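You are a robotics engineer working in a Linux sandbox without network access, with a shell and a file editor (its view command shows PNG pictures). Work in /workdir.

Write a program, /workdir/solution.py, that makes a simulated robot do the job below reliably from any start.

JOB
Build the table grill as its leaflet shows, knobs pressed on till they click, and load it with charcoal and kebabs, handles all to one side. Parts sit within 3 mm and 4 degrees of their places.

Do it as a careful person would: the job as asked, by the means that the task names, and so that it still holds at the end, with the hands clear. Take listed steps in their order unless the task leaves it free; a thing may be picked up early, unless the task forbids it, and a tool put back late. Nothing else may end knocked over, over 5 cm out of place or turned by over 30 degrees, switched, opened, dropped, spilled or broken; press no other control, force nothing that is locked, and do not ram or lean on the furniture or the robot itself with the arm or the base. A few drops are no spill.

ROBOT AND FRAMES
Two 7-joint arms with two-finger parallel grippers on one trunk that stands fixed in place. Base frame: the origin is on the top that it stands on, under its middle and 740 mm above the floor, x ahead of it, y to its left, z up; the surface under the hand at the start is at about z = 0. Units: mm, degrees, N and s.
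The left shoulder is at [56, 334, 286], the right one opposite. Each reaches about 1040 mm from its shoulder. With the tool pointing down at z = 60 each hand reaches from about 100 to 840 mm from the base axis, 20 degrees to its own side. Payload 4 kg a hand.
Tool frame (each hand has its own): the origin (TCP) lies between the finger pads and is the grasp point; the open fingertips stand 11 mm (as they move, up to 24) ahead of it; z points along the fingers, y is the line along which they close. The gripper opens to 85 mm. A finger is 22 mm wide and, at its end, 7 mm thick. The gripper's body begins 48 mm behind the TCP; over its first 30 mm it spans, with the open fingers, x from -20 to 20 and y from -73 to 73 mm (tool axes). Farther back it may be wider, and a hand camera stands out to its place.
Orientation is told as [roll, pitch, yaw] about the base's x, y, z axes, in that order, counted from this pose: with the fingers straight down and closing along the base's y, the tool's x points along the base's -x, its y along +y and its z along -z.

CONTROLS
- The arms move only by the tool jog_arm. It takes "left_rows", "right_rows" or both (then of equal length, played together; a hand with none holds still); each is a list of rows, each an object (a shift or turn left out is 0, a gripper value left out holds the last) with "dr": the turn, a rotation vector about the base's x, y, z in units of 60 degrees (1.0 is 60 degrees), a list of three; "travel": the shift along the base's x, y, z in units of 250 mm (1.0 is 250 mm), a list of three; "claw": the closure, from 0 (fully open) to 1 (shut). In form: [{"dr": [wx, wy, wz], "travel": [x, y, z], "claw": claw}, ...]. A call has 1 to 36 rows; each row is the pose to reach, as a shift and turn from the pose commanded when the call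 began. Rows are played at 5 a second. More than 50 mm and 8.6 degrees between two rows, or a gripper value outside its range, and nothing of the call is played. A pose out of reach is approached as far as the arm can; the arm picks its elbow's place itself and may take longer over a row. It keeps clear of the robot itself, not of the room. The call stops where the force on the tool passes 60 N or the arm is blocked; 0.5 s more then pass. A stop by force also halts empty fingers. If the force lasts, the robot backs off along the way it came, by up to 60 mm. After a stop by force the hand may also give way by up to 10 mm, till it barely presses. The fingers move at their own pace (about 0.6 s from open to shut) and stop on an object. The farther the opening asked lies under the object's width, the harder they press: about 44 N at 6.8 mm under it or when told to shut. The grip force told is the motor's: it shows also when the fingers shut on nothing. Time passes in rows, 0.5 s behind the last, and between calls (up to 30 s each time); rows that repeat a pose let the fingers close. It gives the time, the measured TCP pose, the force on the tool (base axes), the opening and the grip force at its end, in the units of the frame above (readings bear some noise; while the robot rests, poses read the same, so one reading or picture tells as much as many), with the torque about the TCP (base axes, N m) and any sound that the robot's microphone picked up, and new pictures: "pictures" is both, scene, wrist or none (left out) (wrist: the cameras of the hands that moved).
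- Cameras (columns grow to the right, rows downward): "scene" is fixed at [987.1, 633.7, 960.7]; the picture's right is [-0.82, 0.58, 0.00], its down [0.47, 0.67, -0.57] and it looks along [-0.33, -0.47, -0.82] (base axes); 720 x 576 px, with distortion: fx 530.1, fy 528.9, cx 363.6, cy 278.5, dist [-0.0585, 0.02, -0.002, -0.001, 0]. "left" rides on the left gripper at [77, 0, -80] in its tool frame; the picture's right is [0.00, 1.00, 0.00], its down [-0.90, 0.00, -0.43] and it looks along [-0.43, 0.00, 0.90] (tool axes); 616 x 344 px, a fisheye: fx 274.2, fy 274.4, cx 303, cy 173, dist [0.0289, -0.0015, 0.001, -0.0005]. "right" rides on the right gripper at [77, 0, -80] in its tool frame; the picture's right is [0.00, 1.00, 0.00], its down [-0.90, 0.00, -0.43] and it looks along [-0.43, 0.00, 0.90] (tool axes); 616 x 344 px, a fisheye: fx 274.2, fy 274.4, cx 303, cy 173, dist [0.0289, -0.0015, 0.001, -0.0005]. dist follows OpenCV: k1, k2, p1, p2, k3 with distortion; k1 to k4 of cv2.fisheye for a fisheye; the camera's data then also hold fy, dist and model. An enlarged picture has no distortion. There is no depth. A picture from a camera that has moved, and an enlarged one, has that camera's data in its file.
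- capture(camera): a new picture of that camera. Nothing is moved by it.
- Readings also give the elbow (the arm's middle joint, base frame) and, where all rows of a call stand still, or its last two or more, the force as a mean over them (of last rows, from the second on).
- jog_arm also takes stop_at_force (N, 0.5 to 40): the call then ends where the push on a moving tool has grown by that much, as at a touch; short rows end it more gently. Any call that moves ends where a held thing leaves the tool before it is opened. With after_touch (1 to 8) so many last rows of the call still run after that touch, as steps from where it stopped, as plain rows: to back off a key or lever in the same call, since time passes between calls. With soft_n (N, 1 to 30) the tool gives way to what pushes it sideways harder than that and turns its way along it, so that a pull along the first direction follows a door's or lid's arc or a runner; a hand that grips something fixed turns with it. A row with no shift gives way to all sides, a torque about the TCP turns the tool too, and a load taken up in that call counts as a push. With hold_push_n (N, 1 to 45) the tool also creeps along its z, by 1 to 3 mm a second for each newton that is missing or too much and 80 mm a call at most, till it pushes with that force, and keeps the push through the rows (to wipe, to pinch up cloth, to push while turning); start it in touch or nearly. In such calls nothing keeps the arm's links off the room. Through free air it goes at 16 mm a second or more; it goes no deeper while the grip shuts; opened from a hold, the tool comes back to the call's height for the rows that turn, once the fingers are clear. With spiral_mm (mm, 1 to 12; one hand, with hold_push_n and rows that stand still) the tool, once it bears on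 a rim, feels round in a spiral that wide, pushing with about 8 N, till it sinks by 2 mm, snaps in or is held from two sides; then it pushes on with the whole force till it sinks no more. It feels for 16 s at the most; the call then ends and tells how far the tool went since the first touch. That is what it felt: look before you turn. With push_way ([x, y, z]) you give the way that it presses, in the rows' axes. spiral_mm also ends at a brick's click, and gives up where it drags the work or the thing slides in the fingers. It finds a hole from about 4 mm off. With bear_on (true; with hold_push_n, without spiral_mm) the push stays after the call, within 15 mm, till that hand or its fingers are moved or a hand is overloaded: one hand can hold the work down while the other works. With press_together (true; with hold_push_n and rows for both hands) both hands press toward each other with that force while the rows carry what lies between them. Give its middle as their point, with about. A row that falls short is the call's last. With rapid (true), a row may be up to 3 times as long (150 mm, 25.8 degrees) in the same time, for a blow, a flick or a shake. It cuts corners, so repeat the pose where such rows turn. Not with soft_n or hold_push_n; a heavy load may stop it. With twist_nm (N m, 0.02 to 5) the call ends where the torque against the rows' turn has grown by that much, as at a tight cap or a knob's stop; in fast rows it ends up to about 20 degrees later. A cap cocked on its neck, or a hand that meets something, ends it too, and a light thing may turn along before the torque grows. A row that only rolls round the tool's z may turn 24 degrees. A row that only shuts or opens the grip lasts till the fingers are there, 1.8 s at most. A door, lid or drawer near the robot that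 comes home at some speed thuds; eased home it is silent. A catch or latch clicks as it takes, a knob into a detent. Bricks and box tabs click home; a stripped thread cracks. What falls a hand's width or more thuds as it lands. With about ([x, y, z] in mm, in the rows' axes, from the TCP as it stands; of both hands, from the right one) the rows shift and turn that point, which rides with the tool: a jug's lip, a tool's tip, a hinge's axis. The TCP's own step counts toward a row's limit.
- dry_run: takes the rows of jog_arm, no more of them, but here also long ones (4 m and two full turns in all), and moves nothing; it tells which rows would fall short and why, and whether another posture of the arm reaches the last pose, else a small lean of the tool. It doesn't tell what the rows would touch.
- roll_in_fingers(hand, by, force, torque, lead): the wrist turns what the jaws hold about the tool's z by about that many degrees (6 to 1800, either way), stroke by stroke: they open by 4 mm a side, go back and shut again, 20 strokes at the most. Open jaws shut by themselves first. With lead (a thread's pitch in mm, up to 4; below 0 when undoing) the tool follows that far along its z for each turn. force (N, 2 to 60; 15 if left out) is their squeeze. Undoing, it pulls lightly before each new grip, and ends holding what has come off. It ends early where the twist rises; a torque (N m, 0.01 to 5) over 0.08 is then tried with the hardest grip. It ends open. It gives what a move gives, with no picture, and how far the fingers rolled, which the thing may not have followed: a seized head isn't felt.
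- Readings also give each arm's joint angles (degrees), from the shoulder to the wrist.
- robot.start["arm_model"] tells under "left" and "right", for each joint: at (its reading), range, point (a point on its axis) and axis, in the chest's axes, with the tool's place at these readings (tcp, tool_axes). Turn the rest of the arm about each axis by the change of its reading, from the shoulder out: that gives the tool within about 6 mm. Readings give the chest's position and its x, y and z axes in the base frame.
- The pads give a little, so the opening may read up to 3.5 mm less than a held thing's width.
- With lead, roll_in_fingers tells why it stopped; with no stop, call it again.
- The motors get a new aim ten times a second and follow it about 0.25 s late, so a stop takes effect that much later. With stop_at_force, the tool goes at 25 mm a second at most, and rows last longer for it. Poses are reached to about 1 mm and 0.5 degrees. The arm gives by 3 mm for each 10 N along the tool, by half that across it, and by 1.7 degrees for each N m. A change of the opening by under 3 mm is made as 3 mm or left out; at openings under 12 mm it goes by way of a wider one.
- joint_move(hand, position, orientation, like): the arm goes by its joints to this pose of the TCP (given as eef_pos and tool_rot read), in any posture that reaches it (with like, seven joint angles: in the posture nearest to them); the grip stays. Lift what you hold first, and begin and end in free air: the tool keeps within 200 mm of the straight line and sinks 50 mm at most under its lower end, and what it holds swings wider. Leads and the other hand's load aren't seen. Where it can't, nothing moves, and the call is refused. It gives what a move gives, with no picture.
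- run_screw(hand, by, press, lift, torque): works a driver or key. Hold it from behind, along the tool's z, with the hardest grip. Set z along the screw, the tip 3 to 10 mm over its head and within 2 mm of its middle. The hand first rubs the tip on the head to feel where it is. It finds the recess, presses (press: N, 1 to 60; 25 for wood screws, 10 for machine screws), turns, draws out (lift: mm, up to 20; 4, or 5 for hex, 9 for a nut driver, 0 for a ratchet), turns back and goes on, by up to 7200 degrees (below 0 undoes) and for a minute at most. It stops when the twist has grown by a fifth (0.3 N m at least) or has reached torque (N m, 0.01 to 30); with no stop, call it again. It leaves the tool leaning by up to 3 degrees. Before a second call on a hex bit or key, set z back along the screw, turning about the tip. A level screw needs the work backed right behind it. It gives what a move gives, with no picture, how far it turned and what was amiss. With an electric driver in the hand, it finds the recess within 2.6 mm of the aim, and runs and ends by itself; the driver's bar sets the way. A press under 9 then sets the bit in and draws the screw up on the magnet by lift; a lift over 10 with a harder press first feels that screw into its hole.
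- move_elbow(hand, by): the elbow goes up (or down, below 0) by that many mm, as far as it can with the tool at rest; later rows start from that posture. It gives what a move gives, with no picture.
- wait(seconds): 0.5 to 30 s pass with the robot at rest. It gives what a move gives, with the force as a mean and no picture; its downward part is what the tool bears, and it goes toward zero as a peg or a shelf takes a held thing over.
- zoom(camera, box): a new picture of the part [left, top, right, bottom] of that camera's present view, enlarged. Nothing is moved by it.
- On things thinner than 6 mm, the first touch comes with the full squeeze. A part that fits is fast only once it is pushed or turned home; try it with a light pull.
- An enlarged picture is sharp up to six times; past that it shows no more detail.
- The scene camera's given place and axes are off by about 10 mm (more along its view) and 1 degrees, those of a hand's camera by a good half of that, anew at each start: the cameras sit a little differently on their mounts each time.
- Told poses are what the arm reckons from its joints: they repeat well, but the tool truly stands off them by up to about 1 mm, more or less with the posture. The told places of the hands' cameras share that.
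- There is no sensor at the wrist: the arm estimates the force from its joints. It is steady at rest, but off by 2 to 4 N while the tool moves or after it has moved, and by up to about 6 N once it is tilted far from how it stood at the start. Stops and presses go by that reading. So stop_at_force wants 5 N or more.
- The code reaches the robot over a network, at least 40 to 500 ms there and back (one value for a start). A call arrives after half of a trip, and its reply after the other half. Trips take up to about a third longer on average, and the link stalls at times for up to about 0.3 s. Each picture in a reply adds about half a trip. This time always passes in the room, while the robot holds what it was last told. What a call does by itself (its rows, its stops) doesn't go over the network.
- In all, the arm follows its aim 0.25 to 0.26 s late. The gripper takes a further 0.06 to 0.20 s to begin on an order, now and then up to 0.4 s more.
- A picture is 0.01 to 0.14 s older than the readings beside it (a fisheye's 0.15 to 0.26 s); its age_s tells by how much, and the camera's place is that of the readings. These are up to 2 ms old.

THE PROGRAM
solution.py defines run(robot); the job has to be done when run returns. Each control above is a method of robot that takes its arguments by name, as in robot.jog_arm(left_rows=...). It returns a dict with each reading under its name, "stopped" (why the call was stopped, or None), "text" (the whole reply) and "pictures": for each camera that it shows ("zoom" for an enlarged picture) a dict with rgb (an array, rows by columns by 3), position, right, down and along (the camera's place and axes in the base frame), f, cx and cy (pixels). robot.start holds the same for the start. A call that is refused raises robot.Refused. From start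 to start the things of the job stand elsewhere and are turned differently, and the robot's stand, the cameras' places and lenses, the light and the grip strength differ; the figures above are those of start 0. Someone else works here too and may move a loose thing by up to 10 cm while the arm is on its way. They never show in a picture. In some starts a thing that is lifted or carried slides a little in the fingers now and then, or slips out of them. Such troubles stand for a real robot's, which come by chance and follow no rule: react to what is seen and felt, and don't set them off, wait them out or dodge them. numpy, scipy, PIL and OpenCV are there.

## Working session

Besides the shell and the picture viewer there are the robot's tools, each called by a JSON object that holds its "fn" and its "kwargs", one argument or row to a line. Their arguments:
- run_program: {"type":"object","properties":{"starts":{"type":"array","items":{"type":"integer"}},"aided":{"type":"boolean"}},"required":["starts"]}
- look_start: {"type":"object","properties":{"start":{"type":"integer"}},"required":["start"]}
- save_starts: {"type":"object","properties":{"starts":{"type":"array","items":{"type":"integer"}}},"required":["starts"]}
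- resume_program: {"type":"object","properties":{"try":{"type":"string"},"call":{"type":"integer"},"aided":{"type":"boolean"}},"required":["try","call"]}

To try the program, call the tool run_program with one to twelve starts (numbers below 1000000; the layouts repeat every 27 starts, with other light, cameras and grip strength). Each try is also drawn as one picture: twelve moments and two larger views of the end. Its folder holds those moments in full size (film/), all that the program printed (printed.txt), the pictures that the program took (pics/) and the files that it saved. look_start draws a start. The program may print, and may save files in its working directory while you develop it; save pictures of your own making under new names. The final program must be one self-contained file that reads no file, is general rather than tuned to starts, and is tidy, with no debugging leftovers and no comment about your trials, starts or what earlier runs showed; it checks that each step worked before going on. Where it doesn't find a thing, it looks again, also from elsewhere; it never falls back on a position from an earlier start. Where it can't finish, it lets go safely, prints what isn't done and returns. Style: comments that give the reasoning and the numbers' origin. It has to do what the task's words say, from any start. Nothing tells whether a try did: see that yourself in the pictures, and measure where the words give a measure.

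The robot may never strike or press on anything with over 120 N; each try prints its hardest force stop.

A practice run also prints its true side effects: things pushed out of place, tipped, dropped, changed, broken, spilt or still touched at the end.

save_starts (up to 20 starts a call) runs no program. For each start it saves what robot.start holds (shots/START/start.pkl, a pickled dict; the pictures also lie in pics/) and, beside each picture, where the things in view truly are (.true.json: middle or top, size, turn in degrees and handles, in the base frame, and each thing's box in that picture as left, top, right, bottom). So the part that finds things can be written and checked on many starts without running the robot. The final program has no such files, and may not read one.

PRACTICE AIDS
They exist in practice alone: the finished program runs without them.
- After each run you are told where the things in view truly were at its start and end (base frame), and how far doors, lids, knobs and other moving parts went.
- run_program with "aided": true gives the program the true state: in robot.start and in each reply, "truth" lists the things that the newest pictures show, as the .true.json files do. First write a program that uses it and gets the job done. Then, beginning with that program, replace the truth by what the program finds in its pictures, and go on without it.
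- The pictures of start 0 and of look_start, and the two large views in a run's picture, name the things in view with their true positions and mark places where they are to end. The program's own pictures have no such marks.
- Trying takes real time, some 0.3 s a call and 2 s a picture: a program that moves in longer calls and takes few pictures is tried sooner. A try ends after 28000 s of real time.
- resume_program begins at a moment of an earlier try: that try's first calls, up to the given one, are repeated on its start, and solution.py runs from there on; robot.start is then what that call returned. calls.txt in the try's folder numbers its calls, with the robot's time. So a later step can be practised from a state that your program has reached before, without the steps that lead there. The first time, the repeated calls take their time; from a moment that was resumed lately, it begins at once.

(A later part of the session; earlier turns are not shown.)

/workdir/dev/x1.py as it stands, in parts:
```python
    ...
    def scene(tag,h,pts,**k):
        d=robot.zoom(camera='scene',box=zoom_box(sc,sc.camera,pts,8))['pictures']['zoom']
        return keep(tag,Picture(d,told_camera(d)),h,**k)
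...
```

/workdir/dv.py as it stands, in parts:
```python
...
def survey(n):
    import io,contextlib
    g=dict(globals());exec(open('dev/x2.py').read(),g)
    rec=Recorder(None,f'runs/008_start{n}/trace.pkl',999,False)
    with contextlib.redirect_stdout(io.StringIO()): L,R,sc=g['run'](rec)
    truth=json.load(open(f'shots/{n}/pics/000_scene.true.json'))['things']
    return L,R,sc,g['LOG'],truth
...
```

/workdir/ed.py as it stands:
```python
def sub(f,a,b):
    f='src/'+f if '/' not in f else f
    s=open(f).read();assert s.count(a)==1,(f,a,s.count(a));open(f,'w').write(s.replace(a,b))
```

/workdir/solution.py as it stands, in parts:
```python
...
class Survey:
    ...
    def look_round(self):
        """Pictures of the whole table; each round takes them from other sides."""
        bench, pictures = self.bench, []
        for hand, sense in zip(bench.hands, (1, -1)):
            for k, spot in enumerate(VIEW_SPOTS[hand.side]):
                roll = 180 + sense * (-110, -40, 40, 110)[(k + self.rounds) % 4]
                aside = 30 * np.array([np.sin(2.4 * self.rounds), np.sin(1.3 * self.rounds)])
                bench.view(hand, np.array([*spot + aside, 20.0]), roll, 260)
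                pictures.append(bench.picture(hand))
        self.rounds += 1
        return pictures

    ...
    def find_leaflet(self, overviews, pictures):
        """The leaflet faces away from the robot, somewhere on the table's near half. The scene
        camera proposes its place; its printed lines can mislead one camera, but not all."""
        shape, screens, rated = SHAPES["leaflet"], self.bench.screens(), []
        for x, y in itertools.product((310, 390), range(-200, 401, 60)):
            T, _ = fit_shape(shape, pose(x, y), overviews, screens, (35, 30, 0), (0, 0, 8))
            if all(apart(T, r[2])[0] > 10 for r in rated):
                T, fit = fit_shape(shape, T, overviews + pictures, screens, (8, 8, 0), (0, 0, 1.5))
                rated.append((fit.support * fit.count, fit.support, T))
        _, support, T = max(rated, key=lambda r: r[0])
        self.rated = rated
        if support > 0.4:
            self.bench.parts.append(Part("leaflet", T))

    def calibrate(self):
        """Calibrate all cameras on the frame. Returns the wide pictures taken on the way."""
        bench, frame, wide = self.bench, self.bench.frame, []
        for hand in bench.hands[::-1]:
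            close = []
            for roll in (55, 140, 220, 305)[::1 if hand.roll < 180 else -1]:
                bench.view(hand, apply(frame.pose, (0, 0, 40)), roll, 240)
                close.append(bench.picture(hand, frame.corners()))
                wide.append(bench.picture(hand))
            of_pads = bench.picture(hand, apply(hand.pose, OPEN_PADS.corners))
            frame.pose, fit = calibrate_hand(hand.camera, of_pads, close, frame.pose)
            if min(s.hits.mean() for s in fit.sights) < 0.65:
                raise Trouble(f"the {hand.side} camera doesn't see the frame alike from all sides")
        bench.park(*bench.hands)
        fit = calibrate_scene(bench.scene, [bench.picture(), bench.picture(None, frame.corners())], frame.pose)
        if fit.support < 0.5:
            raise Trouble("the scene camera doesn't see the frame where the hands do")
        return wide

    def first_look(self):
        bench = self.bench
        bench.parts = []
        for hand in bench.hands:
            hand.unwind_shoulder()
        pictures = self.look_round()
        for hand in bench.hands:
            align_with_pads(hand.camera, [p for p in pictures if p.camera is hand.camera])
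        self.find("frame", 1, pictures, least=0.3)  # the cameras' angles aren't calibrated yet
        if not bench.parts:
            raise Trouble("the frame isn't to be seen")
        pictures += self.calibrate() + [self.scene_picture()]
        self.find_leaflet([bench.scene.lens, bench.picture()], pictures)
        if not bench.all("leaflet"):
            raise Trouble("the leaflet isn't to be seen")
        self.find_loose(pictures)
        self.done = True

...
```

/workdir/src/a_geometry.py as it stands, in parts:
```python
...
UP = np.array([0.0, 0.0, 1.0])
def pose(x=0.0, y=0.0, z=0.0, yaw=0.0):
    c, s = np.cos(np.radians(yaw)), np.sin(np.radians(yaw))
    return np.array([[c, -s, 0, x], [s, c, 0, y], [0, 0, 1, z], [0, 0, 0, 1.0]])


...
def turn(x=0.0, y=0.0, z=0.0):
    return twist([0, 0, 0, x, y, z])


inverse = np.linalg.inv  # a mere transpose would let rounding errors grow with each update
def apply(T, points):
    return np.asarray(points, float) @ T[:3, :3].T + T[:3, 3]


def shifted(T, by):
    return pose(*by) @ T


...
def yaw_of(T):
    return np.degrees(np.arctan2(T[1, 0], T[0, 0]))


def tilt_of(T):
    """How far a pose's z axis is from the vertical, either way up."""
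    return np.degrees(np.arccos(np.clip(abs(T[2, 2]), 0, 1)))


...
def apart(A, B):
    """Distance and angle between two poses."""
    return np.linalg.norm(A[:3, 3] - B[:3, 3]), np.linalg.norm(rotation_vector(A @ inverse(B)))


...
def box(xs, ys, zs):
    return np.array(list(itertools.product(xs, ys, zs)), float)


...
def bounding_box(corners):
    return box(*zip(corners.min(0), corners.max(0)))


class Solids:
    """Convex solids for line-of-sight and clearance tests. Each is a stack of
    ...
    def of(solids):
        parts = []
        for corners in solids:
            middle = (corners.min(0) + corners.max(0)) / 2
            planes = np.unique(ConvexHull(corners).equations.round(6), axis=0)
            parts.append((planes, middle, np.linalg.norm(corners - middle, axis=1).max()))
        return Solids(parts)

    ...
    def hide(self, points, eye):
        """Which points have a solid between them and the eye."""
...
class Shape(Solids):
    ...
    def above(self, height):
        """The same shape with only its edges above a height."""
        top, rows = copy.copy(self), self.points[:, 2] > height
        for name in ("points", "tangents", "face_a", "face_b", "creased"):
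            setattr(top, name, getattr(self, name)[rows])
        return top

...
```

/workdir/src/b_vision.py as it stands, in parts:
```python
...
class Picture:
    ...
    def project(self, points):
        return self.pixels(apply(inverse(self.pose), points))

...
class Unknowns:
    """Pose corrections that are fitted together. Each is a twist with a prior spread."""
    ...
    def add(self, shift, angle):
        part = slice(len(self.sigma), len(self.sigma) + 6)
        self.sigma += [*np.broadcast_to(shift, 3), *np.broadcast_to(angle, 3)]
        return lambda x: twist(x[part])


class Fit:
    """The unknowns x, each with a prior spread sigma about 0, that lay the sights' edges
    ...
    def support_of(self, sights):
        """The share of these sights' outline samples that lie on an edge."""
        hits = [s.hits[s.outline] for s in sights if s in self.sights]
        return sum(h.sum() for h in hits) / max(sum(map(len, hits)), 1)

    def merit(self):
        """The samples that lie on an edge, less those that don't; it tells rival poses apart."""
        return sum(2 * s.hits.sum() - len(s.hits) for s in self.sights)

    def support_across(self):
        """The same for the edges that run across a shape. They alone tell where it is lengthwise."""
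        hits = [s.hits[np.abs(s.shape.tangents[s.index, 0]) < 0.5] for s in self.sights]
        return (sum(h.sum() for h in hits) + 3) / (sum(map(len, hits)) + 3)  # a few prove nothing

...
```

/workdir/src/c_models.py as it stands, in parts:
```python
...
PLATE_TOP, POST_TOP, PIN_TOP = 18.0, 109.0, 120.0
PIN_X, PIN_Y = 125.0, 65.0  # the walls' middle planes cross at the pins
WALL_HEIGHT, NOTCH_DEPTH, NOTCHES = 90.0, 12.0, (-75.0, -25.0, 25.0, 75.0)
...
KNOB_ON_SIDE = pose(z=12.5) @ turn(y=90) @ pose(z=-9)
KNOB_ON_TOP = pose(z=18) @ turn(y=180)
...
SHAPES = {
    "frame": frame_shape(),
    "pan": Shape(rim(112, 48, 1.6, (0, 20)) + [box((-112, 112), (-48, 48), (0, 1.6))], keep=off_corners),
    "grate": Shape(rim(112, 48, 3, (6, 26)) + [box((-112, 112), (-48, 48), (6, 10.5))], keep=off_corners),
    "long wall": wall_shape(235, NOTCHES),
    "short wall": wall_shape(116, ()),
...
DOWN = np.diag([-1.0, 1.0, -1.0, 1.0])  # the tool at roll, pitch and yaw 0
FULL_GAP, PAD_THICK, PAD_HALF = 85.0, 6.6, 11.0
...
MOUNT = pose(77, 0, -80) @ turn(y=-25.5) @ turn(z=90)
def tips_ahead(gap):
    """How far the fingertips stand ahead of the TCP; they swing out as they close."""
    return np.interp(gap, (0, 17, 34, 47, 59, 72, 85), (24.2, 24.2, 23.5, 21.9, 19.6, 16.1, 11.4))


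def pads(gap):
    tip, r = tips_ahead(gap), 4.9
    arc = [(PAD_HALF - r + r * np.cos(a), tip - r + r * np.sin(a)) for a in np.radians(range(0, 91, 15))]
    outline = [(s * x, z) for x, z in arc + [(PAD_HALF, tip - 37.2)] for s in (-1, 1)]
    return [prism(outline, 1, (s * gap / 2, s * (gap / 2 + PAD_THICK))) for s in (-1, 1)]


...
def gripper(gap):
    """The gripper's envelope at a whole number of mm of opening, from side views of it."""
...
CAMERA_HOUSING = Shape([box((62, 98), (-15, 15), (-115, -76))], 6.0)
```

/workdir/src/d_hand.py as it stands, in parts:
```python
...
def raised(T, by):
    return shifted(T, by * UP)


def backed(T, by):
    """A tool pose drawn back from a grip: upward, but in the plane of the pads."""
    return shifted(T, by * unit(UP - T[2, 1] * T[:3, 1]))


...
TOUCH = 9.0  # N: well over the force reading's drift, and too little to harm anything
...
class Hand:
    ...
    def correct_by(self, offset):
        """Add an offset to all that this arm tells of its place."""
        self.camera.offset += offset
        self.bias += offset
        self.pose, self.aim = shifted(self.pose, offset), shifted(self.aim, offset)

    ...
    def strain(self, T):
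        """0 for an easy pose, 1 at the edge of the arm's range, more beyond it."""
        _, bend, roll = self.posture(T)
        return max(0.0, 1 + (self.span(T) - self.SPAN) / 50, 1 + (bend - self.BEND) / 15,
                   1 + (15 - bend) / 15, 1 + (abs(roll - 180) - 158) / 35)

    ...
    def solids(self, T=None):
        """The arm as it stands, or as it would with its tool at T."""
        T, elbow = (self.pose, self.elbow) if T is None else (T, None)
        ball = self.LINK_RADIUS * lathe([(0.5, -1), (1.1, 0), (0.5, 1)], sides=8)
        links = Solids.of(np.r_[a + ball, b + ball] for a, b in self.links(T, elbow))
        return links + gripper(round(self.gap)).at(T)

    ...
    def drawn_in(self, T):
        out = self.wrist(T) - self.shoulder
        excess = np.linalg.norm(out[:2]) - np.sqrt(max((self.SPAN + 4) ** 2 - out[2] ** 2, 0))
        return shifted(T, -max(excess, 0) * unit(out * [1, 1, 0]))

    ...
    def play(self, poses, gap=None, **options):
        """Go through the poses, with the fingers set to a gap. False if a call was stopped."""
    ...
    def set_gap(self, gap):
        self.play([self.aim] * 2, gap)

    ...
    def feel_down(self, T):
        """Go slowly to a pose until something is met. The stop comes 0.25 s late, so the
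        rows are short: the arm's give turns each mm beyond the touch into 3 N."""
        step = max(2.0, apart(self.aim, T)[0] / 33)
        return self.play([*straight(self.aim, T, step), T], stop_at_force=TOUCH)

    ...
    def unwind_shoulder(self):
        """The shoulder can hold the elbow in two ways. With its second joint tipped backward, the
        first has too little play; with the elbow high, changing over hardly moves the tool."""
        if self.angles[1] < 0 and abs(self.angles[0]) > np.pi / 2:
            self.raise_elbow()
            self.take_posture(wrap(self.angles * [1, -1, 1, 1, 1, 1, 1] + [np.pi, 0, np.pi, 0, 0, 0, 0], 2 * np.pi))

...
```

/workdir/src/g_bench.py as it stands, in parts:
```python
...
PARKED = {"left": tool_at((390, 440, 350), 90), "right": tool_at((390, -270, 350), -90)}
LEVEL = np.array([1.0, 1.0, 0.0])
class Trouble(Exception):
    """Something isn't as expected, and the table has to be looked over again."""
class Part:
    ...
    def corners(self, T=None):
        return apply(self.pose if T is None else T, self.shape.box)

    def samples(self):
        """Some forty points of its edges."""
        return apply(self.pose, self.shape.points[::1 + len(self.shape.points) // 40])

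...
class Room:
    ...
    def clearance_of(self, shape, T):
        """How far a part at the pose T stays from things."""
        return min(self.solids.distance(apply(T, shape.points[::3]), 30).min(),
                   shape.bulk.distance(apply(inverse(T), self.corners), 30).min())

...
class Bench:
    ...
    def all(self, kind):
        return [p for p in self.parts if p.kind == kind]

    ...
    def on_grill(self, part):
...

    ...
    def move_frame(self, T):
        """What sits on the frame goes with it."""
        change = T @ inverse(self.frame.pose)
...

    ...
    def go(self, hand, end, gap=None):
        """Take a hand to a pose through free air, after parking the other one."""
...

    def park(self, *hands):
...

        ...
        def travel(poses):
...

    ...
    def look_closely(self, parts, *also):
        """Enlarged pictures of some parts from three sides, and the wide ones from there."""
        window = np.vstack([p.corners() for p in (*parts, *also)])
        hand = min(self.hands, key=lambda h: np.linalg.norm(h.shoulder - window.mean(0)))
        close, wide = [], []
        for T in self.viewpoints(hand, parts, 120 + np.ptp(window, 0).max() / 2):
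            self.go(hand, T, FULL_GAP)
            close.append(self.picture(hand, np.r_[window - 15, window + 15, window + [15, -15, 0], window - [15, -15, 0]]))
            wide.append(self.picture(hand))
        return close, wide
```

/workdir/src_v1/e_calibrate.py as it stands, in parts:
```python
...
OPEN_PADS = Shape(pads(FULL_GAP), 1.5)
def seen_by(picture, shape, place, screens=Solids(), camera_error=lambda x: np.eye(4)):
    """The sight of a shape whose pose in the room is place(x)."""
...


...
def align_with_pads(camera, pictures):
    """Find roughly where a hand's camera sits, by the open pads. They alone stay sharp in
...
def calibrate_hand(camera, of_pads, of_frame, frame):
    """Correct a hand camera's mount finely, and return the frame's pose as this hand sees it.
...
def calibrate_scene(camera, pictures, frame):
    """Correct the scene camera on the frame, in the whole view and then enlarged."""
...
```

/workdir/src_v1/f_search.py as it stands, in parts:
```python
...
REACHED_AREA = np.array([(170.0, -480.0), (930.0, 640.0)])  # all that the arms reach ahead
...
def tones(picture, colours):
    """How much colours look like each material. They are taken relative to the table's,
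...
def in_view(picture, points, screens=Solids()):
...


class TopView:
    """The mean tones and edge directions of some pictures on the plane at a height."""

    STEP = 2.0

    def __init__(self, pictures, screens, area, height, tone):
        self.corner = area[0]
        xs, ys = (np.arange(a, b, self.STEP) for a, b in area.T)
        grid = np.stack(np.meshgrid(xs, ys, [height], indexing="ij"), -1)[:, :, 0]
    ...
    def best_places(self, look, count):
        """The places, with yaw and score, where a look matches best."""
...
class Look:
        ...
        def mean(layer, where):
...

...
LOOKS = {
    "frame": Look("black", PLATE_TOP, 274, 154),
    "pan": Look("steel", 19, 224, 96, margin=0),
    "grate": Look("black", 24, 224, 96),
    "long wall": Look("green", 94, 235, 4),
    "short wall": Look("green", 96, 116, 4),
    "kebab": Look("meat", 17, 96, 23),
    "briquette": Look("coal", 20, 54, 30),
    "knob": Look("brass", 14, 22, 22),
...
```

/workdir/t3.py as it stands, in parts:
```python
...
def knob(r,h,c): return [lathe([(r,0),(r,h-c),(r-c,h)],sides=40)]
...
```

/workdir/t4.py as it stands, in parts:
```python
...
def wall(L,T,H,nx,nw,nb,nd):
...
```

```bash
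cd /workdir && python - <<'EOF'
from ed import sub
sub('g_bench.py','''            close.append(self.picture(hand, np.r_[window - 15, window + 15, window + [15, -15, 0], window - [15, -15, 0]]))
''','''            close.append(self.picture(hand, bounding_box(np.r_[window - 15, window + 15])))
''')
sub('f_search.py','''class TopView:''','''def tone_at(points, tone, pictures, screens):
    """The mean of a tone at some points, over the pictures that show them, and how many do."""
    total, views = np.zeros(len(points)), np.zeros(len(points))
    for picture in pictures:
        seen = in_view(picture, points, screens)
        columns, rows = np.rint(picture.project(points[seen])).astype(int).T
        total[seen] += tones(picture, picture.smooth[rows, columns])[tone]
        views += seen
    return total / np.maximum(views, 1), views


class TopView:''')
EOF
cat > src/h_survey.py <<'EOF'


# ----------------------------------------------------------------------------
# Looking the table over.
# ----------------------------------------------------------------------------
# The big and tall parts come first, as they hide the others.
COUNTS = {"long wall": 2, "short wall": 2, "grate": 1, "pan": 1, "kebab": 4, "briquette": 5, "knob": 4}
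LIES_AT = {"long wall": 10.0, "short wall": 10.0, "kebab": 4.0}  # on the rack's board and the tray
# A part that fell may lie higher: on a low thing, or if it is small, in or on the grill.
LIFTS = {"kebab": (0, 20, 50, 95), "briquette": (0, 20, 45, 70), "knob": (0, 20, 45, 109)}
# How far such a part may be tilted and turned about its own axes, where it shows.
ASKEW = {"kebab": (0, 6, 4), "briquette": (12, 10, 8), "knob": (14, 14, 0)}
# Each hand looks down on its half of the table from four spots, turning its camera as it goes.
VIEW_SPOTS = {"left": [(470, 400), (720, 400), (720, 150), (470, 150)],
              "right": [(470, -260), (720, -260), (720, -50), (470, -50)]}


def fit_part(part, pictures, screens, shift, angle, own_axes=False):
    """Move a part to where it fits the pictures. It may be off by a shift and by an angle
    about its middle, both in the room's axes or in its own."""
    pivot = part.pose @ pose(*part.shape.middle) if own_axes else pose(*part.middle)
    unknowns, within = Unknowns(), inverse(pivot) @ part.pose
    move = unknowns.add(shift, angle)
    fit = Fit([seen_by(p, part.shape, lambda x: pivot @ move(x) @ within, screens) for p in pictures], unknowns.sigma)
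    part.pose = pivot @ move(fit.x) @ within
    return fit


def fit_lying(part, pictures, screens, shift):
    """The same for a part that can only have slid and turned on what it lies on."""
    spins = part.kind == "knob" and tilt_of(part.pose) < 20  # no turn of it shows
    angle = 0 if spins else np.degrees(shift / LOOKS[part.kind].half[0])
    return fit_part(part, best_pictures(pictures, part, screens), screens, (shift, shift, 0.7), (0, 0, angle))


def best_pictures(pictures, part, screens):
    """The four pictures that show most of a part, and largest."""
    def worth(picture):
        distance = np.linalg.norm(picture.pose[:3, 3] - part.middle)
        return in_view(picture, part.samples(), screens).mean() ** 2 * picture.focal[0] / distance

    return sorted(pictures, key=worth)[-4:]


def ways_to_lie(part):
    """The poses that look alike from afar. A knob may stand on either end or lie on its side."""
    if part.kind == "knob":
        spins = [turn(), turn(y=180)] + [pose(yaw=yaw) @ turn(y=90) for yaw in range(0, 360, 30)]
        return [pose(*part.middle) @ spin @ pose(*-part.shape.middle) for spin in spins]
    return [part.pose]


class Survey:
    def __init__(self, bench):
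        self.bench, self.rounds, self.done = bench, 0, False

    def look_round(self):
        """Pictures of the whole table; each round takes them from other sides."""
        bench, pictures = self.bench, []
        self.rounds += 1
        for hand, sense in zip(bench.hands, (1, -1)):
            for k, spot in enumerate(VIEW_SPOTS[hand.side], self.rounds - 1):
                aside = 30 * np.sin(np.array([2.4, 1.3]) * (self.rounds - 1))
                bench.view(hand, np.array([*spot + aside, 20.0]), 180 + sense * (-110, -40, 40, 110)[k % 4], 260)
                pictures.append(bench.picture(hand))
        return pictures

    def scene_picture(self):
        self.bench.park(*self.bench.hands)
        return self.bench.picture(None, box(*REACHED_AREA.T, (0, 260)))

    def suggest(self, kind, count, pictures, others, lift=0):
        """Rated places for parts of a kind, as they usually lie, that don't overlap the others."""
        look, screens = LOOKS[kind], self.bench.screens()
        view = TopView(pictures, screens, REACHED_AREA, look.height + lift, look.tone)
        for x, y, yaw, score in view.best_places(look, 3 * count + 5):
            for way in (0, 180) if kind == "kebab" else (0,):
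                part = Part(kind, pose(x, y, LIES_AT.get(kind, 0) + lift, yaw + way))
                if score > 0.25 and not any(map(part.overlaps, others)):
                    yield np.sqrt(score) * fit_lying(part, pictures, screens, 3).support, part

    def find(self, kind, count, pictures, least=0.45):
        """Add up to count parts of a kind that lie free and as usual."""
        bench = self.bench
        for rating, part in sorted(self.suggest(kind, count, pictures, bench.parts), key=lambda r: -r[0]):
            if rating > least and len(bench.all(kind)) < count and not any(map(part.overlaps, bench.parts)):
                bench.parts.append(part)

    def find_leaflet(self, overviews, pictures):
        """The leaflet faces away from the robot, somewhere on the table's near half. The scene
        camera proposes its place; its printed lines can mislead one camera, but not all."""
        screens, rated = self.bench.screens(), []
        for x, y in itertools.product((310, 390), range(-200, 401, 60)):
            leaflet = Part("leaflet", pose(x, y))
            fit_part(leaflet, overviews, screens, (35, 30, 0), (0, 0, 8))
            if all(apart(leaflet.pose, other.pose)[0] > 10 for _, other in rated):
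                rated.append((fit_part(leaflet, overviews + pictures, screens, (8, 8, 0), (0, 0, 1.5)), leaflet))
        fit, leaflet = max(rated, key=lambda r: r[0].support * r[0].count)
        if fit.support < 0.4:
            raise Trouble("the leaflet isn't to be seen")
        self.bench.parts.append(leaflet)

    def calibrate(self):
        """Calibrate all cameras on the frame. Returns the wide pictures taken on the way."""
        bench, frame, wide, places = self.bench, self.bench.frame, [], {}
        for hand in bench.hands[::-1]:
            close = []
            for roll in (55, 140, 220, 305)[::1 if hand.roll < 180 else -1]:
                bench.view(hand, apply(frame.pose, (0, 0, 40)), roll, 240)
                close.append(bench.picture(hand, frame.corners()))
                wide.append(bench.picture(hand))
            of_pads = bench.picture(hand, apply(hand.pose, OPEN_PADS.corners))
            frame.pose, fit = calibrate_hand(hand.camera, of_pads, close, frame.pose)
            if min(s.hits.mean() for s in fit.sights) < 0.65:
                raise Trouble(f"the {hand.side} camera doesn't see the frame alike from all sides")
            places[hand] = frame.pose[:3, 3]
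        # Each arm is a mm or two off. They are made to agree on the frame, with the table at z = 0.
        frame.pose = pose(*np.mean([*places.values()], 0) * LEVEL, yaw_of(frame.pose))
        for hand, place in places.items():
            hand.correct_by(frame.pose[:3, 3] - place)
        bench.park(*bench.hands)
        fit = calibrate_scene(bench.scene, [bench.picture(), bench.picture(None, frame.corners())], frame.pose)
        if fit.support < 0.5:
            raise Trouble("the scene camera doesn't see the frame where the hands do")
        return wide

    def first_look(self):
        bench = self.bench
        bench.parts = []
        for hand in bench.hands:
            hand.unwind_shoulder()
        pictures = self.look_round()
        for hand in bench.hands:
            align_with_pads(hand.camera, [p for p in pictures if p.camera is hand.camera])
        self.find("frame", 1, pictures, least=0.3)  # the cameras' angles aren't calibrated yet
        if not bench.parts:
            raise Trouble("the frame isn't to be seen")
        pictures += self.calibrate() + [self.scene_picture()]
        self.find_leaflet([bench.scene.lens, bench.picture()], pictures)
        for kind, count in COUNTS.items():
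            self.find(kind, count, pictures)
            self.search(kind, pictures)
        # The rack and the tray lie centred under their parts.
        for holder, parts in (("rack", bench.all("long wall") + bench.all("short wall")), ("tray", bench.all("kebab"))):
            if parts:
                middle = np.mean([p.middle for p in parts], 0) * LEVEL
                bench.holders.append(Part(holder, pose(*middle, yaw_of(parts[0].pose))))
        feet = np.vstack([p.corners() for p in bench.parts + bench.holders if p.kind != "leaflet"]) * LEVEL
        bench.table = Solids.of([np.r_[feet - 500 * UP, feet + 500 * UP]])
        self.done = True

    # --- after a trouble ---
    def find_frame_again(self, pictures):
        """Look for the frame where it was, and then ever farther from there."""
        bench, before = self.bench, self.bench.frame.pose
        for shift in sorted(itertools.product((0, -45, 45, -90, 90), repeat=2), key=np.linalg.norm):
            bench.move_frame(shifted(before, (*shift, 0)))
            for spread in (1.0, 0.2):
                fit = self.fit_frame(best_pictures(pictures, bench.frame, Solids()), 18 * spread, 9 * spread)
            if fit.support > 0.6:
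                # Wide pictures are good to 4 mm only, so they can't better what was known.
                if np.abs(bench.frame.corners() - bench.frame.corners(before)).max() < 4:
                    bench.move_frame(before)
                else:
                    self.fit_frame(bench.look_closely([bench.frame])[0], 3, 1)
                return
        bench.move_frame(before)
        raise Trouble("the frame isn't to be seen")

    def fit_frame(self, pictures, shift, angle):
        bench = self.bench
        frame = copy.copy(bench.frame)
        seated = Solids.of(p.corners() for p in bench.parts if p.seat is not None)
        fit = fit_part(frame, pictures, seated, (shift, shift, 0), (0, 0, angle))
        bench.move_frame(frame.pose)
        return fit

    def is_there(self, part, pictures):
        screens, trial = self.bench.screens(part), copy.copy(part)
        if part.kind == "leaflet":
            return fit_part(trial, pictures, screens, (4, 4, 0), (0, 0, 1)).support > 0.4
        fit = fit_lying(trial, pictures, screens, 2)
        return fit.support > 0.55 and fit.support_across() > 0.35 and self.has_its_tone(trial, pictures, screens)

    @staticmethod
    def has_its_tone(part, pictures, screens):
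        inner = (part.samples() + part.middle) / 2
        tone, views = tone_at(inner, LOOKS[part.kind].tone, pictures, screens)
        return tone @ views > 0.3 * views.sum()

    def inspect(self, part):
        """Find how a part lies, whichever way that is. False if it isn't there."""
        screens, results = self.bench.screens(), []
        close, wide = self.bench.look_closely([part])
        for T in ways_to_lie(part):
            trial, angle = Part(part.kind, T), np.array(ASKEW.get(part.kind, (8, 5, 3)))
            for pictures, shift, spread in ((wide, 6, 1.0), (close, 2.5, 0.5), (close, 1, 0.2)):
                fit = fit_part(trial, pictures, screens, shift, angle * spread, own_axes=True)
            results.append((fit, trial.pose))
        fit, part.pose = max(results, key=lambda r: r[0].merit())
        return fit.support > 0.65 and self.has_its_tone(part, wide, screens)

    def search(self, kind, pictures, seats=()):
        """Look for the missing parts of a kind, also in free seats, and inspect the likeliest places."""
        bench, screens, doubts = self.bench, self.bench.screens(), 0
        missing = COUNTS[kind] - len(bench.all(kind))
        if not missing:
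            return
        rated = [r for lift in LIFTS.get(kind, (0, 15))
                 for r in self.suggest(kind, missing, pictures, bench.all(kind), lift)]
        for part in (Part(kind, bench.frame.pose @ seat) for seat in seats):
            rated.append((0.8 * fit_lying(part, pictures, screens, 2).support, part))
        for rating, part in sorted(rated, key=lambda r: -r[0]):
            if rating < 0.2 or doubts == 3 or len(bench.all(kind)) == COUNTS[kind]:
                break
            if self.has_room(part) and self.has_its_tone(part, pictures, screens):
                if self.inspect(part) and self.has_room(part):
                    bench.parts.append(part)
                else:
                    doubts += 1

    def has_room(self, part):
        """Whether a part's middle lies outside all that is known, and is no known part's middle."""
        return (self.bench.screens().distance(part.middle[None])[0] > 0
                and all(np.linalg.norm(p.middle - part.middle) > 15 for p in self.bench.all(part.kind)))

    def look_again(self, suspect, kind, seats):
        """Forget the suspect part and all that isn't where it was, and search for what is
        missing. A part of the kind may be in one of the seats."""
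        bench = self.bench
        pictures = self.look_round() + [self.scene_picture()]
        bench.parts = [p for p in bench.parts if p is not suspect or p.seat is not None]
        self.find_frame_again(pictures)
        bench.parts = [p for p in bench.parts if p is bench.frame or p.seat is not None or self.is_there(p, pictures)]
        if not bench.all("leaflet"):
            self.find_leaflet([bench.picture()], pictures)
        for other in COUNTS:
            self.search(other, pictures, seats if other == kind else ())
EOF
cat > src/i_plan.py <<'EOF'


# ----------------------------------------------------------------------------
# Planning: which hand takes which part, by which grip, to which seat.
# ----------------------------------------------------------------------------
# The leaflet's steps in their order, with each part's seat in the frame's axes.
# The grate stands in the pan, the briquettes lie across the grate, and a
# skewer lies in a notch of each long wall.
SEATS = {
    "pan": [pose(z=PLATE_TOP)],
    "grate": [pose(z=32)],
    "long wall": [pose(0, s * PIN_Y, PLATE_TOP) for s in (-1, 1)],
    "short wall": [pose(s * PIN_X, 0, PLATE_TOP, 90) for s in (-1, 1)],
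    "knob": [pose(a * PIN_X, b * PIN_Y, POST_TOP) for a in (-1, 1) for b in (-1, 1)],
    "briquette": [pose(u, 0, 42.5, 90) for u in (-84, -42, 0, 42, 84)],
    "kebab": [pose(u, 0, PLATE_TOP + WALL_HEIGHT - NOTCH_DEPTH - 10, 90) for u in NOTCHES],
}
HOVER = 60.0  # above a grip: the fingers are clear of the part, and the camera sees it


def turns(kind):
    """The turns about its z axis after which a part is the same."""
    return [pose(yaw=a) for a in range(0, 360, {"knob": 30, "kebab": 360}.get(kind, 180))]


def clear_of_grill(kind, seat):
    """How far above its seat a part is clear of the pins, or of the knobs on them."""
    return PIN_TOP + (20 if kind in ("briquette", "kebab") else 12) - seat[2, 3]


class Grip:
    """The tool's pose in a part's frame. With the part resting on the table, the pads close on
    the spot (x, y), between the heights low and top, leaning about their closing line so that
    they still lie flat. Doubt is the cost of a hold that is less sure."""

    def __init__(self, spot, yaw, lean, low, top, width, opening, parting, shut=0.0, doubt=0.0, rest=pose()):
        self.width, self.opening, self.parting, self.shut, self.doubt = width, opening, parting, shut, doubt
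        axes, a = pose(yaw=yaw) @ DOWN @ turn(y=lean), np.radians(abs(lean))
        # The pads' corners are rounded by 4.9 mm; the lower one comes to the height low.
        height = low + (tips_ahead(width) - 4.9) * np.cos(a) + (PAD_HALF - 4.9) * np.sin(a) + 4.9
        middle = (low + top) / 2
        self.tool = inverse(rest) @ shifted(axes, np.array([*spot, middle]) - (height - middle) / np.cos(a) * axes[:3, 2])

    def suits(self, shape):
        """Whether the open gripper and its camera stay off the part itself."""
        points = apply(self.tool, np.r_[gripper(self.opening).points, CAMERA_HOUSING.points])
        return shape.distance(points, 10).min() > 1


def grips(spot, yaws, *sizes, most_lean=36, **more):
    return [Grip(spot, yaw, lean, *sizes, **more) for yaw in yaws for lean in range(-most_lean, most_lean + 1, 6)]


def rim_grips(half_width, *sizes):
    """A tray is held by the middle of its long rim, or off the middle if that is crowded."""
    return [grip for x in (0, -60, 60) for grip in grips((x, half_width), (0, 180), *sizes, doubt=abs(x) / 20)]


# Low, top, the part's width, the opening to take it and the opening to let it go.
GRIPS = {
    "pan": rim_grips(47.2, 6, 20, 1.6, 22, 14),
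    "grate": rim_grips(46.5, 12, 26, 3, 22, 15),
    "long wall": grips((0, 0), (0,), 68, 90, 3, 22, 15),
    "short wall": grips((0, 0), (0,), 68, 90, 3, 22, 15),
    # A knob on its side is stood up by leaning one way to take it and the other way to seat it.
    "knob": grips((0, 0), (0,), 3, 18, 25, 42, 37, most_lean=54),
    "briquette": grips((0, 0), (90,), 13, 28, 54, 72, 59),  # the walls leave room for 59 only
    # From about 30 N on a kebab is squashed, even by its handle, and under 9 N it droops.
    # The jaws press it with 3.5 N for each mm that the opening lies under its width.
    "kebab": [grip for x in (100, 110) for grip in grips((x, 0), (0, 180), 3, 18, 14, 32, 22, 8.5, doubt=x / 10 - 10)],
}
# These grips can't seat a part, but can bring it to a better place or turn it on its side.
SPARE_GRIPS = {
    "briquette": [grip for x in (0, -13, 13)
                  for grip in grips((x, 0), (0,), 4, 24, 33, 50, 45, doubt=1 + abs(x) / 10)],
    "knob": (grips((0, 0), (0,), 3, 18, 25, 42, 37, most_lean=54, rest=KNOB_ON_TOP)
             + grips((0, 0), (90,), 4, 21, 25, 42, 37, most_lean=24, rest=KNOB_ON_SIDE)),
}


class Option:
    """One end of a move: a part or a seat, the symmetric turn it is taken in, and its cost."""

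    def __init__(self, cost, item, turned):
        self.cost, self.item, self.turned = cost, item, turned


class Move:
    def __init__(self, hand, grip, pick, place):
        self.hand, self.grip, self.pick, self.place = hand, grip, pick, place
        idle = apart(hand.pose, PARKED[hand.side])[0] < 20
        self.cost = grip.doubt + pick.cost + place.cost + 0.4 * idle


def cheapest(options):
    return min((o for o in options if o and o.cost < np.inf), key=lambda o: o.cost, default=None)


class Planner:
    """Options are tabled by way of holding, that is by (hand, grip). Tool poses near
    those at which something has just failed cost more."""

    def __init__(self, bench, kind, failed=()):
        self.bench, self.kind, self.failed = bench, kind, failed
        self.ways, self.spare_ways = ([(hand, grip) for grip in table.get(kind, []) if grip.suits(SHAPES[kind])
                                       for hand in bench.hands] for table in (GRIPS, SPARE_GRIPS))

    def cost(self, room, T, gap, rise):
        """How hard a tool pose is, with a straight rise from it; infinite if it can't be had."""
        if T[2, 2] > -0.5 or (strain := max(room.hand.strain(T), room.hand.strain(backed(T, rise)))) > 1:
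            return np.inf
        clearance = np.inf
        for z in (0, 15, 35, 60, 130):
            if (clearance := min(clearance, room.clearance(backed(T, z), gap))) < 0.5:
                return np.inf
        # The hand's camera should see what is between the fingertips.
        blind = room.solids.hide(apply(T, [(0, 0, 10)]), (T @ MOUNT)[:3, 3])[0]
        tried = sum(np.exp(-np.sum((apart(T, other) / np.array([100, 30])) ** 2)) for other in self.failed)
        return 2 * strain ** 2 + 4 / (clearance + 1) + (tilt_of(T) / 42) ** 2 + 1.5 * blind + tried

    def picks(self, ways, parts, *gone):
        """For each way of holding that allows one, the cheapest pick of one of the parts."""
        rooms = {(hand, part): self.bench.room(hand, part, *gone) for hand in self.bench.hands for part in parts}
        return {(hand, grip): option for hand, grip in ways if (option := cheapest(
            Option(self.cost(rooms[hand, part], part.pose @ turned @ grip.tool, self.bench.opening(grip, part), HOVER),
                   part, turned) for part in parts for turned in turns(self.kind)))}

    def places(self, ways, base, seat, rise, *gone):
        """The same for putting a part in a seat that is given in the axes of a base."""
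        rooms = {hand: self.bench.room(hand, *gone) for hand in self.bench.hands}
        return {(hand, grip): option for hand, grip in ways if (option := cheapest(
            Option(self.cost(rooms[hand], base @ seat @ turned @ grip.tool, grip.parting, rise), seat, turned)
            for turned in turns(self.kind)))}

    def on_frame(self, ways, seat, parts):
        return self.places(ways, self.bench.frame.pose, seat, clear_of_grill(self.kind, seat), *parts)

    @staticmethod
    def join(picks, places):
        return cheapest(Move(*way, picks[way], places[way]) for way in picks if way in places)

    def direct(self, parts, seats):
        """For each seat the cheapest move of one of the parts there, or None."""
        picks = self.picks(self.ways, parts)
        return [self.join(picks, self.on_frame(picks, seat, parts)) for seat in seats]

    def free_places(self):
        """Poses, in a random order, in which a part would rest on bare table with room round it."""
        shape, room = SHAPES[self.kind], self.bench.room(self.bench.hands[0])
        rests = [pose(), KNOB_ON_SIDE] if self.kind == "knob" else [] if "wall" in self.kind else [pose()]
        draws = np.random.default_rng(len(self.failed)).uniform((*REACHED_AREA[0], 0), (*REACHED_AREA[1], 360), (3000, 3))
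        for (x, y, yaw), rest in zip(draws, itertools.cycle(rests)):
            T = pose(x, y, 0, yaw) @ rest
            if self.bench.table.distance(apply(T, shape.box)).max() < 0 and room.clearance_of(shape, T) > 10:
                yield T

    def by_way_of_table(self, parts, seat):
        """A move to a free place on the table, from which a part can go on to a seat."""
        picks, onward = self.picks(self.ways + self.spare_ways, parts), self.on_frame(self.ways, seat, parts)

        def moves():
            for T in itertools.islice(self.free_places(), 200):
                first = self.join(picks, self.places(picks, pose(), T, HOVER))
                second = first and self.join(self.picks(onward, [Part(self.kind, T)]), onward)
                if second:
                    first.cost += second.cost
                    yield first

        return cheapest(itertools.islice(moves(), 15)) if picks and onward else None
EOF
cat > src/j_job.py <<'EOF'


# ----------------------------------------------------------------------------
# The job.
# ----------------------------------------------------------------------------
PATIENCE = 10  # moves and troubles in a row that may pass with no further part seated


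class Job:
    def __init__(self, robot):
        self.robot, self.bench = robot, Bench(robot)
        self.survey = Survey(self.bench)
        self.seats, self.steps = dict(SEATS), list(SEATS)  # the steps that are left
        self.in_work = None  # the part that was last reached for
        self.setbacks, self.failed = 0, []  # since the last progress, and the tool's poses at troubles

    def free_seats(self, kind):
        return [s for s in self.seats[kind] if not any(p.seat is s for p in self.bench.parts)]

    # --- measuring ---
    def close_pictures(self, hand, part, place):
        """The hand's picture of a part and the grill round its place, and the scene camera's."""
        frame = self.bench.frame
        margin = 45 if part.kind == "briquette" else 25  # so that the nearest walls show
        x, y, z = part.corners(place).T
        near = box((x.min() - margin, x.max() + margin), (y.min() - margin, y.max() + margin), (z.min(), POST_TOP))
        return [self.bench.picture(hand, np.r_[part.corners(), apply(frame.pose, near)]),
                self.bench.picture(None, np.r_[part.corners(), frame.corners()])]

    def measure(self, pictures, part, shift, angle, pivot):
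        """Fit a part and the frame together, as they stand in the first of some pictures.

        The part may be off by shift and angle about the pose pivot. False if it isn't there."""
        bench, frame = self.bench, self.bench.frame
        # Seen from above, the walls hide most of the frame, and their tops stand in for it.
        marks = [(frame, frame.shape)] + [(p, p.shape.above(60)) for p in bench.parts if p.seat is not None
                                          and "wall" in p.kind and part.kind in ("briquette", "kebab")]
        within = inverse(pivot) @ part.pose
        for spread in (1.0, 0.3):
            unknowns = Unknowns()
            frame_move = unknowns.add(np.array([2, 2, 0.6]) * spread, np.array([0.1, 0.1, 0.5]) * spread)
            part_move = unknowns.add(np.array(shift) * spread, np.array(angle) * spread)
            sights = []
            for picture in pictures:
                error = unknowns.add(0 if picture is pictures[0] else 1.5, 0)
                sights.append(seen_by(picture, part.shape, lambda x: pivot @ part_move(x) @ within,
                                      bench.screens(part), error))
                sights += [seen_by(picture, shape, lambda x, T=inverse(frame.pose) @ mark.pose:
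                                   frame.pose @ frame_move(x) @ T, bench.screens(mark), error) for mark, shape in marks]
            fit = Fit(sights, unknowns.sigma, 3000)
            of_part = sights[::len(marks) + 1]
            if fit.support_of([s for s in sights if s not in of_part]) < 0.5:
                raise Trouble("the frame isn't where it was")
            if fit.support_of(of_part) < 0.5:
                return False
            bench.move_frame(frame.pose @ frame_move(fit.x))
            pivot = pivot @ part_move(fit.x)
            part.pose = pivot @ within
        return True

    def sits_in(self, part, place):
        """The job allows 3 mm and 4 degrees. Some of that is left for the measuring, unless
        seating the part anew hasn't helped. Its height is measured less well, and only tells
        whether it rests on something else."""
        share = 0.77 if self.setbacks < 4 else 0.95
        shift = (part.pose - place)[:3, 3]
        return np.hypot(*shift[:2]) < 3 * share and abs(shift[2]) < 3 and apart(part.pose, place)[1] < 4 * share

    def check(self, pictures, part):
        """Measure a part on the grill, and note the seat that it sits in. False if it isn't seen."""
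        part.seat = None
        if not self.measure(pictures, part, (1.5, 1.5, 1), (1.5, 1, 2), part.pose):
            return False
        for seat, turned in itertools.product(self.free_seats(part.kind), turns(part.kind)):
            if self.sits_in(part, self.bench.frame.pose @ seat @ turned):
                part.seat = seat
        return True

    def review(self, kind):
        """Check all parts of a kind that are on the grill, from three sides. For a knob
        only its click counts."""
        parts = [p for p in self.bench.all(kind) if self.bench.on_grill(p) and kind != "knob"]
        if parts:
            pictures, _ = self.bench.look_closely(parts, self.bench.frame)
            for part in parts:
                if not self.check(pictures, part):
                    self.in_work = part
                    raise Trouble(f"a {kind} isn't in its place")

    # --- picking ---
    def locate(self, hand, part):
        """Fit a part that lies before the hand. Returns how far its corners were off."""
        before, found = part.corners(), copy.copy(part)
        fit = fit_lying(found, [self.bench.picture(hand, before)], self.bench.screens(part), 4)
        if fit.count < 8:
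            return 0.0  # hidden from here; the grip will tell
        if fit.support < 0.6 or fit.support_across() < 0.35:
            raise Trouble(f"a {part.kind} isn't where it was")
        part.pose = raised(found.pose, part.pose[2, 3] - found.pose[2, 3])
        return np.linalg.norm(part.corners() - before, axis=1).max()

    def pick(self, hand, grip, part):
        opening = self.bench.opening(grip, part)
        self.bench.go(hand, backed(part.pose @ grip.tool, HOVER), opening)
        # A part that is far off may have been caught on the move, and is looked at again.
        if not any(self.locate(hand, part) < 6 for _ in range(3)):
            raise Trouble(f"a {part.kind} doesn't lie still")
        at = part.pose @ grip.tool
        if not hand.play([backed(at, HOVER - 10), at, at], stop_at_force=TOUCH):
            raise Trouble(f"the fingers met something over a {part.kind}")
        if self.locate(hand, part) > 5:
            raise Trouble(f"a {part.kind} has moved from between the fingers")
        hand.set_gap(grip.shut)
        if not hand.grips(grip.width):
            hand.set_gap(opening)
            raise Trouble(f"the fingers missed a {part.kind}")
        part.home, part.grip = part.pose, grip
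        hand.load, hand.hold = part, inverse(grip.tool)

    # --- placing ---
    def lower(self, hand, T):
        """Feel down to a pose with a part. Returns how far above it the hand came to rest."""
        hand.feel_down(raised(T, -1))
        if not hand.grips(hand.load.grip.width):
            raise Trouble(f"a {hand.load.kind} has slipped out of the fingers")
        return hand.pose[2, 3] - T[2, 3]

    def let_go(self, hand, rise):
        grip, hand.load = hand.load.grip, None
        hand.set_gap(grip.parting)
        if not hand.travel([backed(hand.pose, rise)]):
            raise Trouble("the hand didn't come free")

    def set_down(self, hand, place):
        part, at = hand.load, place @ inverse(hand.hold)
        self.bench.go(hand, raised(at, HOVER))
        self.lower(hand, at)
        self.let_go(hand, HOVER)
        part.pose = place

    def lower_onto_seat(self, hand, place, rise, aside):
        """Aim a held part at its place, or a little aside of it, and lower it. False if it stops short."""
        bench, part = self.bench, hand.load
        bench.go(hand, raised(bench.frame.pose @ place @ inverse(hand.hold), rise))
        # The pads fix a part across them; along them it can slide and swivel.
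        pictures = self.close_pictures(hand, part, place)
        if not any(self.measure(pictures, part, (3 * k, 0.4, 3 * k), (1.0, 4 * k, 0.7), hand.pose) for k in (1, 3)):
            raise Trouble(f"a {part.kind} is no longer in the fingers as it was")
        hand.hold = inverse(hand.pose) @ part.pose
        at = bench.frame.pose @ place @ inverse(hand.hold)
        at = shifted(at, aside[0] * np.cross(at[:3, 1], -UP) + aside[1] * at[:3, 1])
        hand.travel([raised(at, rise - 5)])
        # On the plate, the lowest thing to catch on is a rail, 3 mm high. A knob rests that high
        # on its catch, and coal and skewers are caught by 8 mm or more. A part that is stopped
        # by a mouth's edge often slips in with that stop, so it is lowered twice.
        return any(self.lower(hand, at) < (6 if part.kind in ("knob", "briquette", "kebab") else 2.8) for _ in range(2))

    def press_home(self, hand, knob):
        """Press a knob till it clicks, with the shut fingertips; in the grip it would slide."""
        hand.set_gap(0)
        tips = apply(hand.pose, np.vstack(pads(0)))
        lowest = tips[tips[:, 2] < tips[:, 2].min() + 1].mean(0)
        at = shifted(hand.pose, apply(knob.pose, (0, 0, knob.shape.corners[:, 2].max())) - lowest)
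        hand.travel([raised(at, 8)])
        hand.play([raised(at, -6)], stop_at_force=TOUCH)
        for push in (35, 45):  # a push fit takes up to 45 N
            if "snap" not in hand.heard:
                hand.play([hand.aim] * 8, hold_push_n=push, push_way=[0, 0, -1])
        hand.travel([raised(hand.pose, HOVER)])
        if "snap" not in hand.heard:
            raise Trouble("a knob doesn't click")

    def seat(self, hand, seat, place):
        bench, part, hand.heard = self.bench, hand.load, ""
        # The aim is least sure along the tool's x, which the hand's camera sees foreshortened.
        if not any(self.lower_onto_seat(hand, place, clear_of_grill(part.kind, seat), aside)
                   for aside in ((0, 0), (1.1, 0), (-1.1, 0), (0, 0), (0, 1), (0, -1))):
            raise Trouble(f"a {part.kind} doesn't go into its place")
        self.let_go(hand, 30 if part.kind == "knob" else HOVER)
        part.pose = bench.frame.pose @ place
        if part.kind == "knob":
            self.press_home(hand, part)
            part.seat = seat
        elif not self.check(self.close_pictures(hand, part, place), part) or part.seat is None:
            self.review(part.kind)

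    # --- the steps ---
    def choose_handle_side(self, planner, kebabs):
        """The handles may point to either side; take the one that the arms manage better."""
        self.seats["kebab"] = min(([seat @ pose(yaw=yaw) for seat in SEATS["kebab"]] for yaw in (0, 180)),
                                  key=lambda seats: sum(m.cost if m else 20 for m in planner.direct(kebabs, seats)))

    def move_one(self, kind):
        """Bring a loose part of a kind to a seat, or nearer to that."""
        bench, planner = self.bench, Planner(self.bench, kind, self.failed)
        loose = [p for p in bench.all(kind) if p.seat is None]
        if not loose:
            raise Trouble(f"a {kind} isn't to be seen")
        if kind == "kebab" and len(self.free_seats(kind)) == len(NOTCHES):
            self.choose_handle_side(planner, loose)
        # A part that lies astray on the grill would be in the others' way, so it comes first.
        loose, seats = [p for p in loose if bench.on_grill(p)][:1] or loose, self.free_seats(kind)
        # The hardest seat gets the first choice of parts.
        direct = max(filter(None, planner.direct(loose, seats)), key=lambda m: m.cost, default=None)
        move = direct or planner.by_way_of_table(loose, seats[0])
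        if move is None:
            raise Trouble(f"no hand can bring a {kind} to its place")
        part = self.in_work = move.pick.item
        part.pose, place = part.pose @ move.pick.turned, move.place.item @ move.place.turned
        try:
            self.pick(move.hand, move.grip, part)
            if direct:
                self.seat(move.hand, move.place.item, place)
            else:
                self.set_down(move.hand, place)
        except Trouble:
            self.failed.append(move.hand.pose)
            raise

    def free_hands(self):
        """Put back what is still held, and lift the hands over all that may have fallen."""
        for hand in self.bench.hands:
            part = hand.load
            if part and hand.grips(part.grip.width):
                self.set_down(hand, part.home)
            elif part:
                hand.load, part.pose = None, part.home
            hand.travel([hand.drawn_in(raised(hand.aim, max(0, 190 - hand.aim[2, 3])))])

    def recover(self):
        kind = self.steps[0]
        self.free_hands()
        self.survey.look_again(self.in_work, kind, self.free_seats(kind))
        self.in_work = None
        if any(p.seat is None and self.bench.on_grill(p) for p in self.bench.all(kind)):
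            self.review(kind)

    def advance(self):
        kind = self.steps[0]
        if self.free_seats(kind):
            self.move_one(kind)
        else:
            self.review(kind)
            if not self.free_seats(kind):
                self.steps.pop(0)

    def work(self):
        progress, lost = 0, False
        while self.steps and self.setbacks < PATIENCE:
            self.setbacks += 1
            try:
                if not self.survey.done:
                    self.survey.first_look()
                elif lost:
                    self.recover()
                lost = False
                self.advance()
            except (Trouble, self.robot.Refused) as trouble:
                print("Trouble:", str(trouble).split(";")[0])
                lost = True
            reached = sum(p.seat is not None for p in self.bench.parts) + len(SEATS) - len(self.steps)
            if reached > progress:
                progress, self.setbacks, self.failed = reached, 0, []

    def withdraw(self):
        """End with the hands empty and clear. A part that can't be put back is lowered where it is."""
        for _ in range(3):
            try:
                self.free_hands()
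                return self.bench.park(*self.bench.hands)
            except (Trouble, self.robot.Refused):
                for hand in filter(lambda h: h.load, self.bench.hands):
                    hand.feel_down(raised(hand.pose, -hand.load.corners()[:, 2].min()))
                    hand.set_gap(hand.load.grip.parting)


def run(robot):
    job = Job(robot)
    try:
        job.work()
    finally:
        job.withdraw()
        print("Not done: " + ", ".join(f"{len(job.free_seats(kind))} x {kind}" for kind in job.steps)
              if job.steps else "The grill is built and loaded.")
EOF
```

```text
(no output)
```

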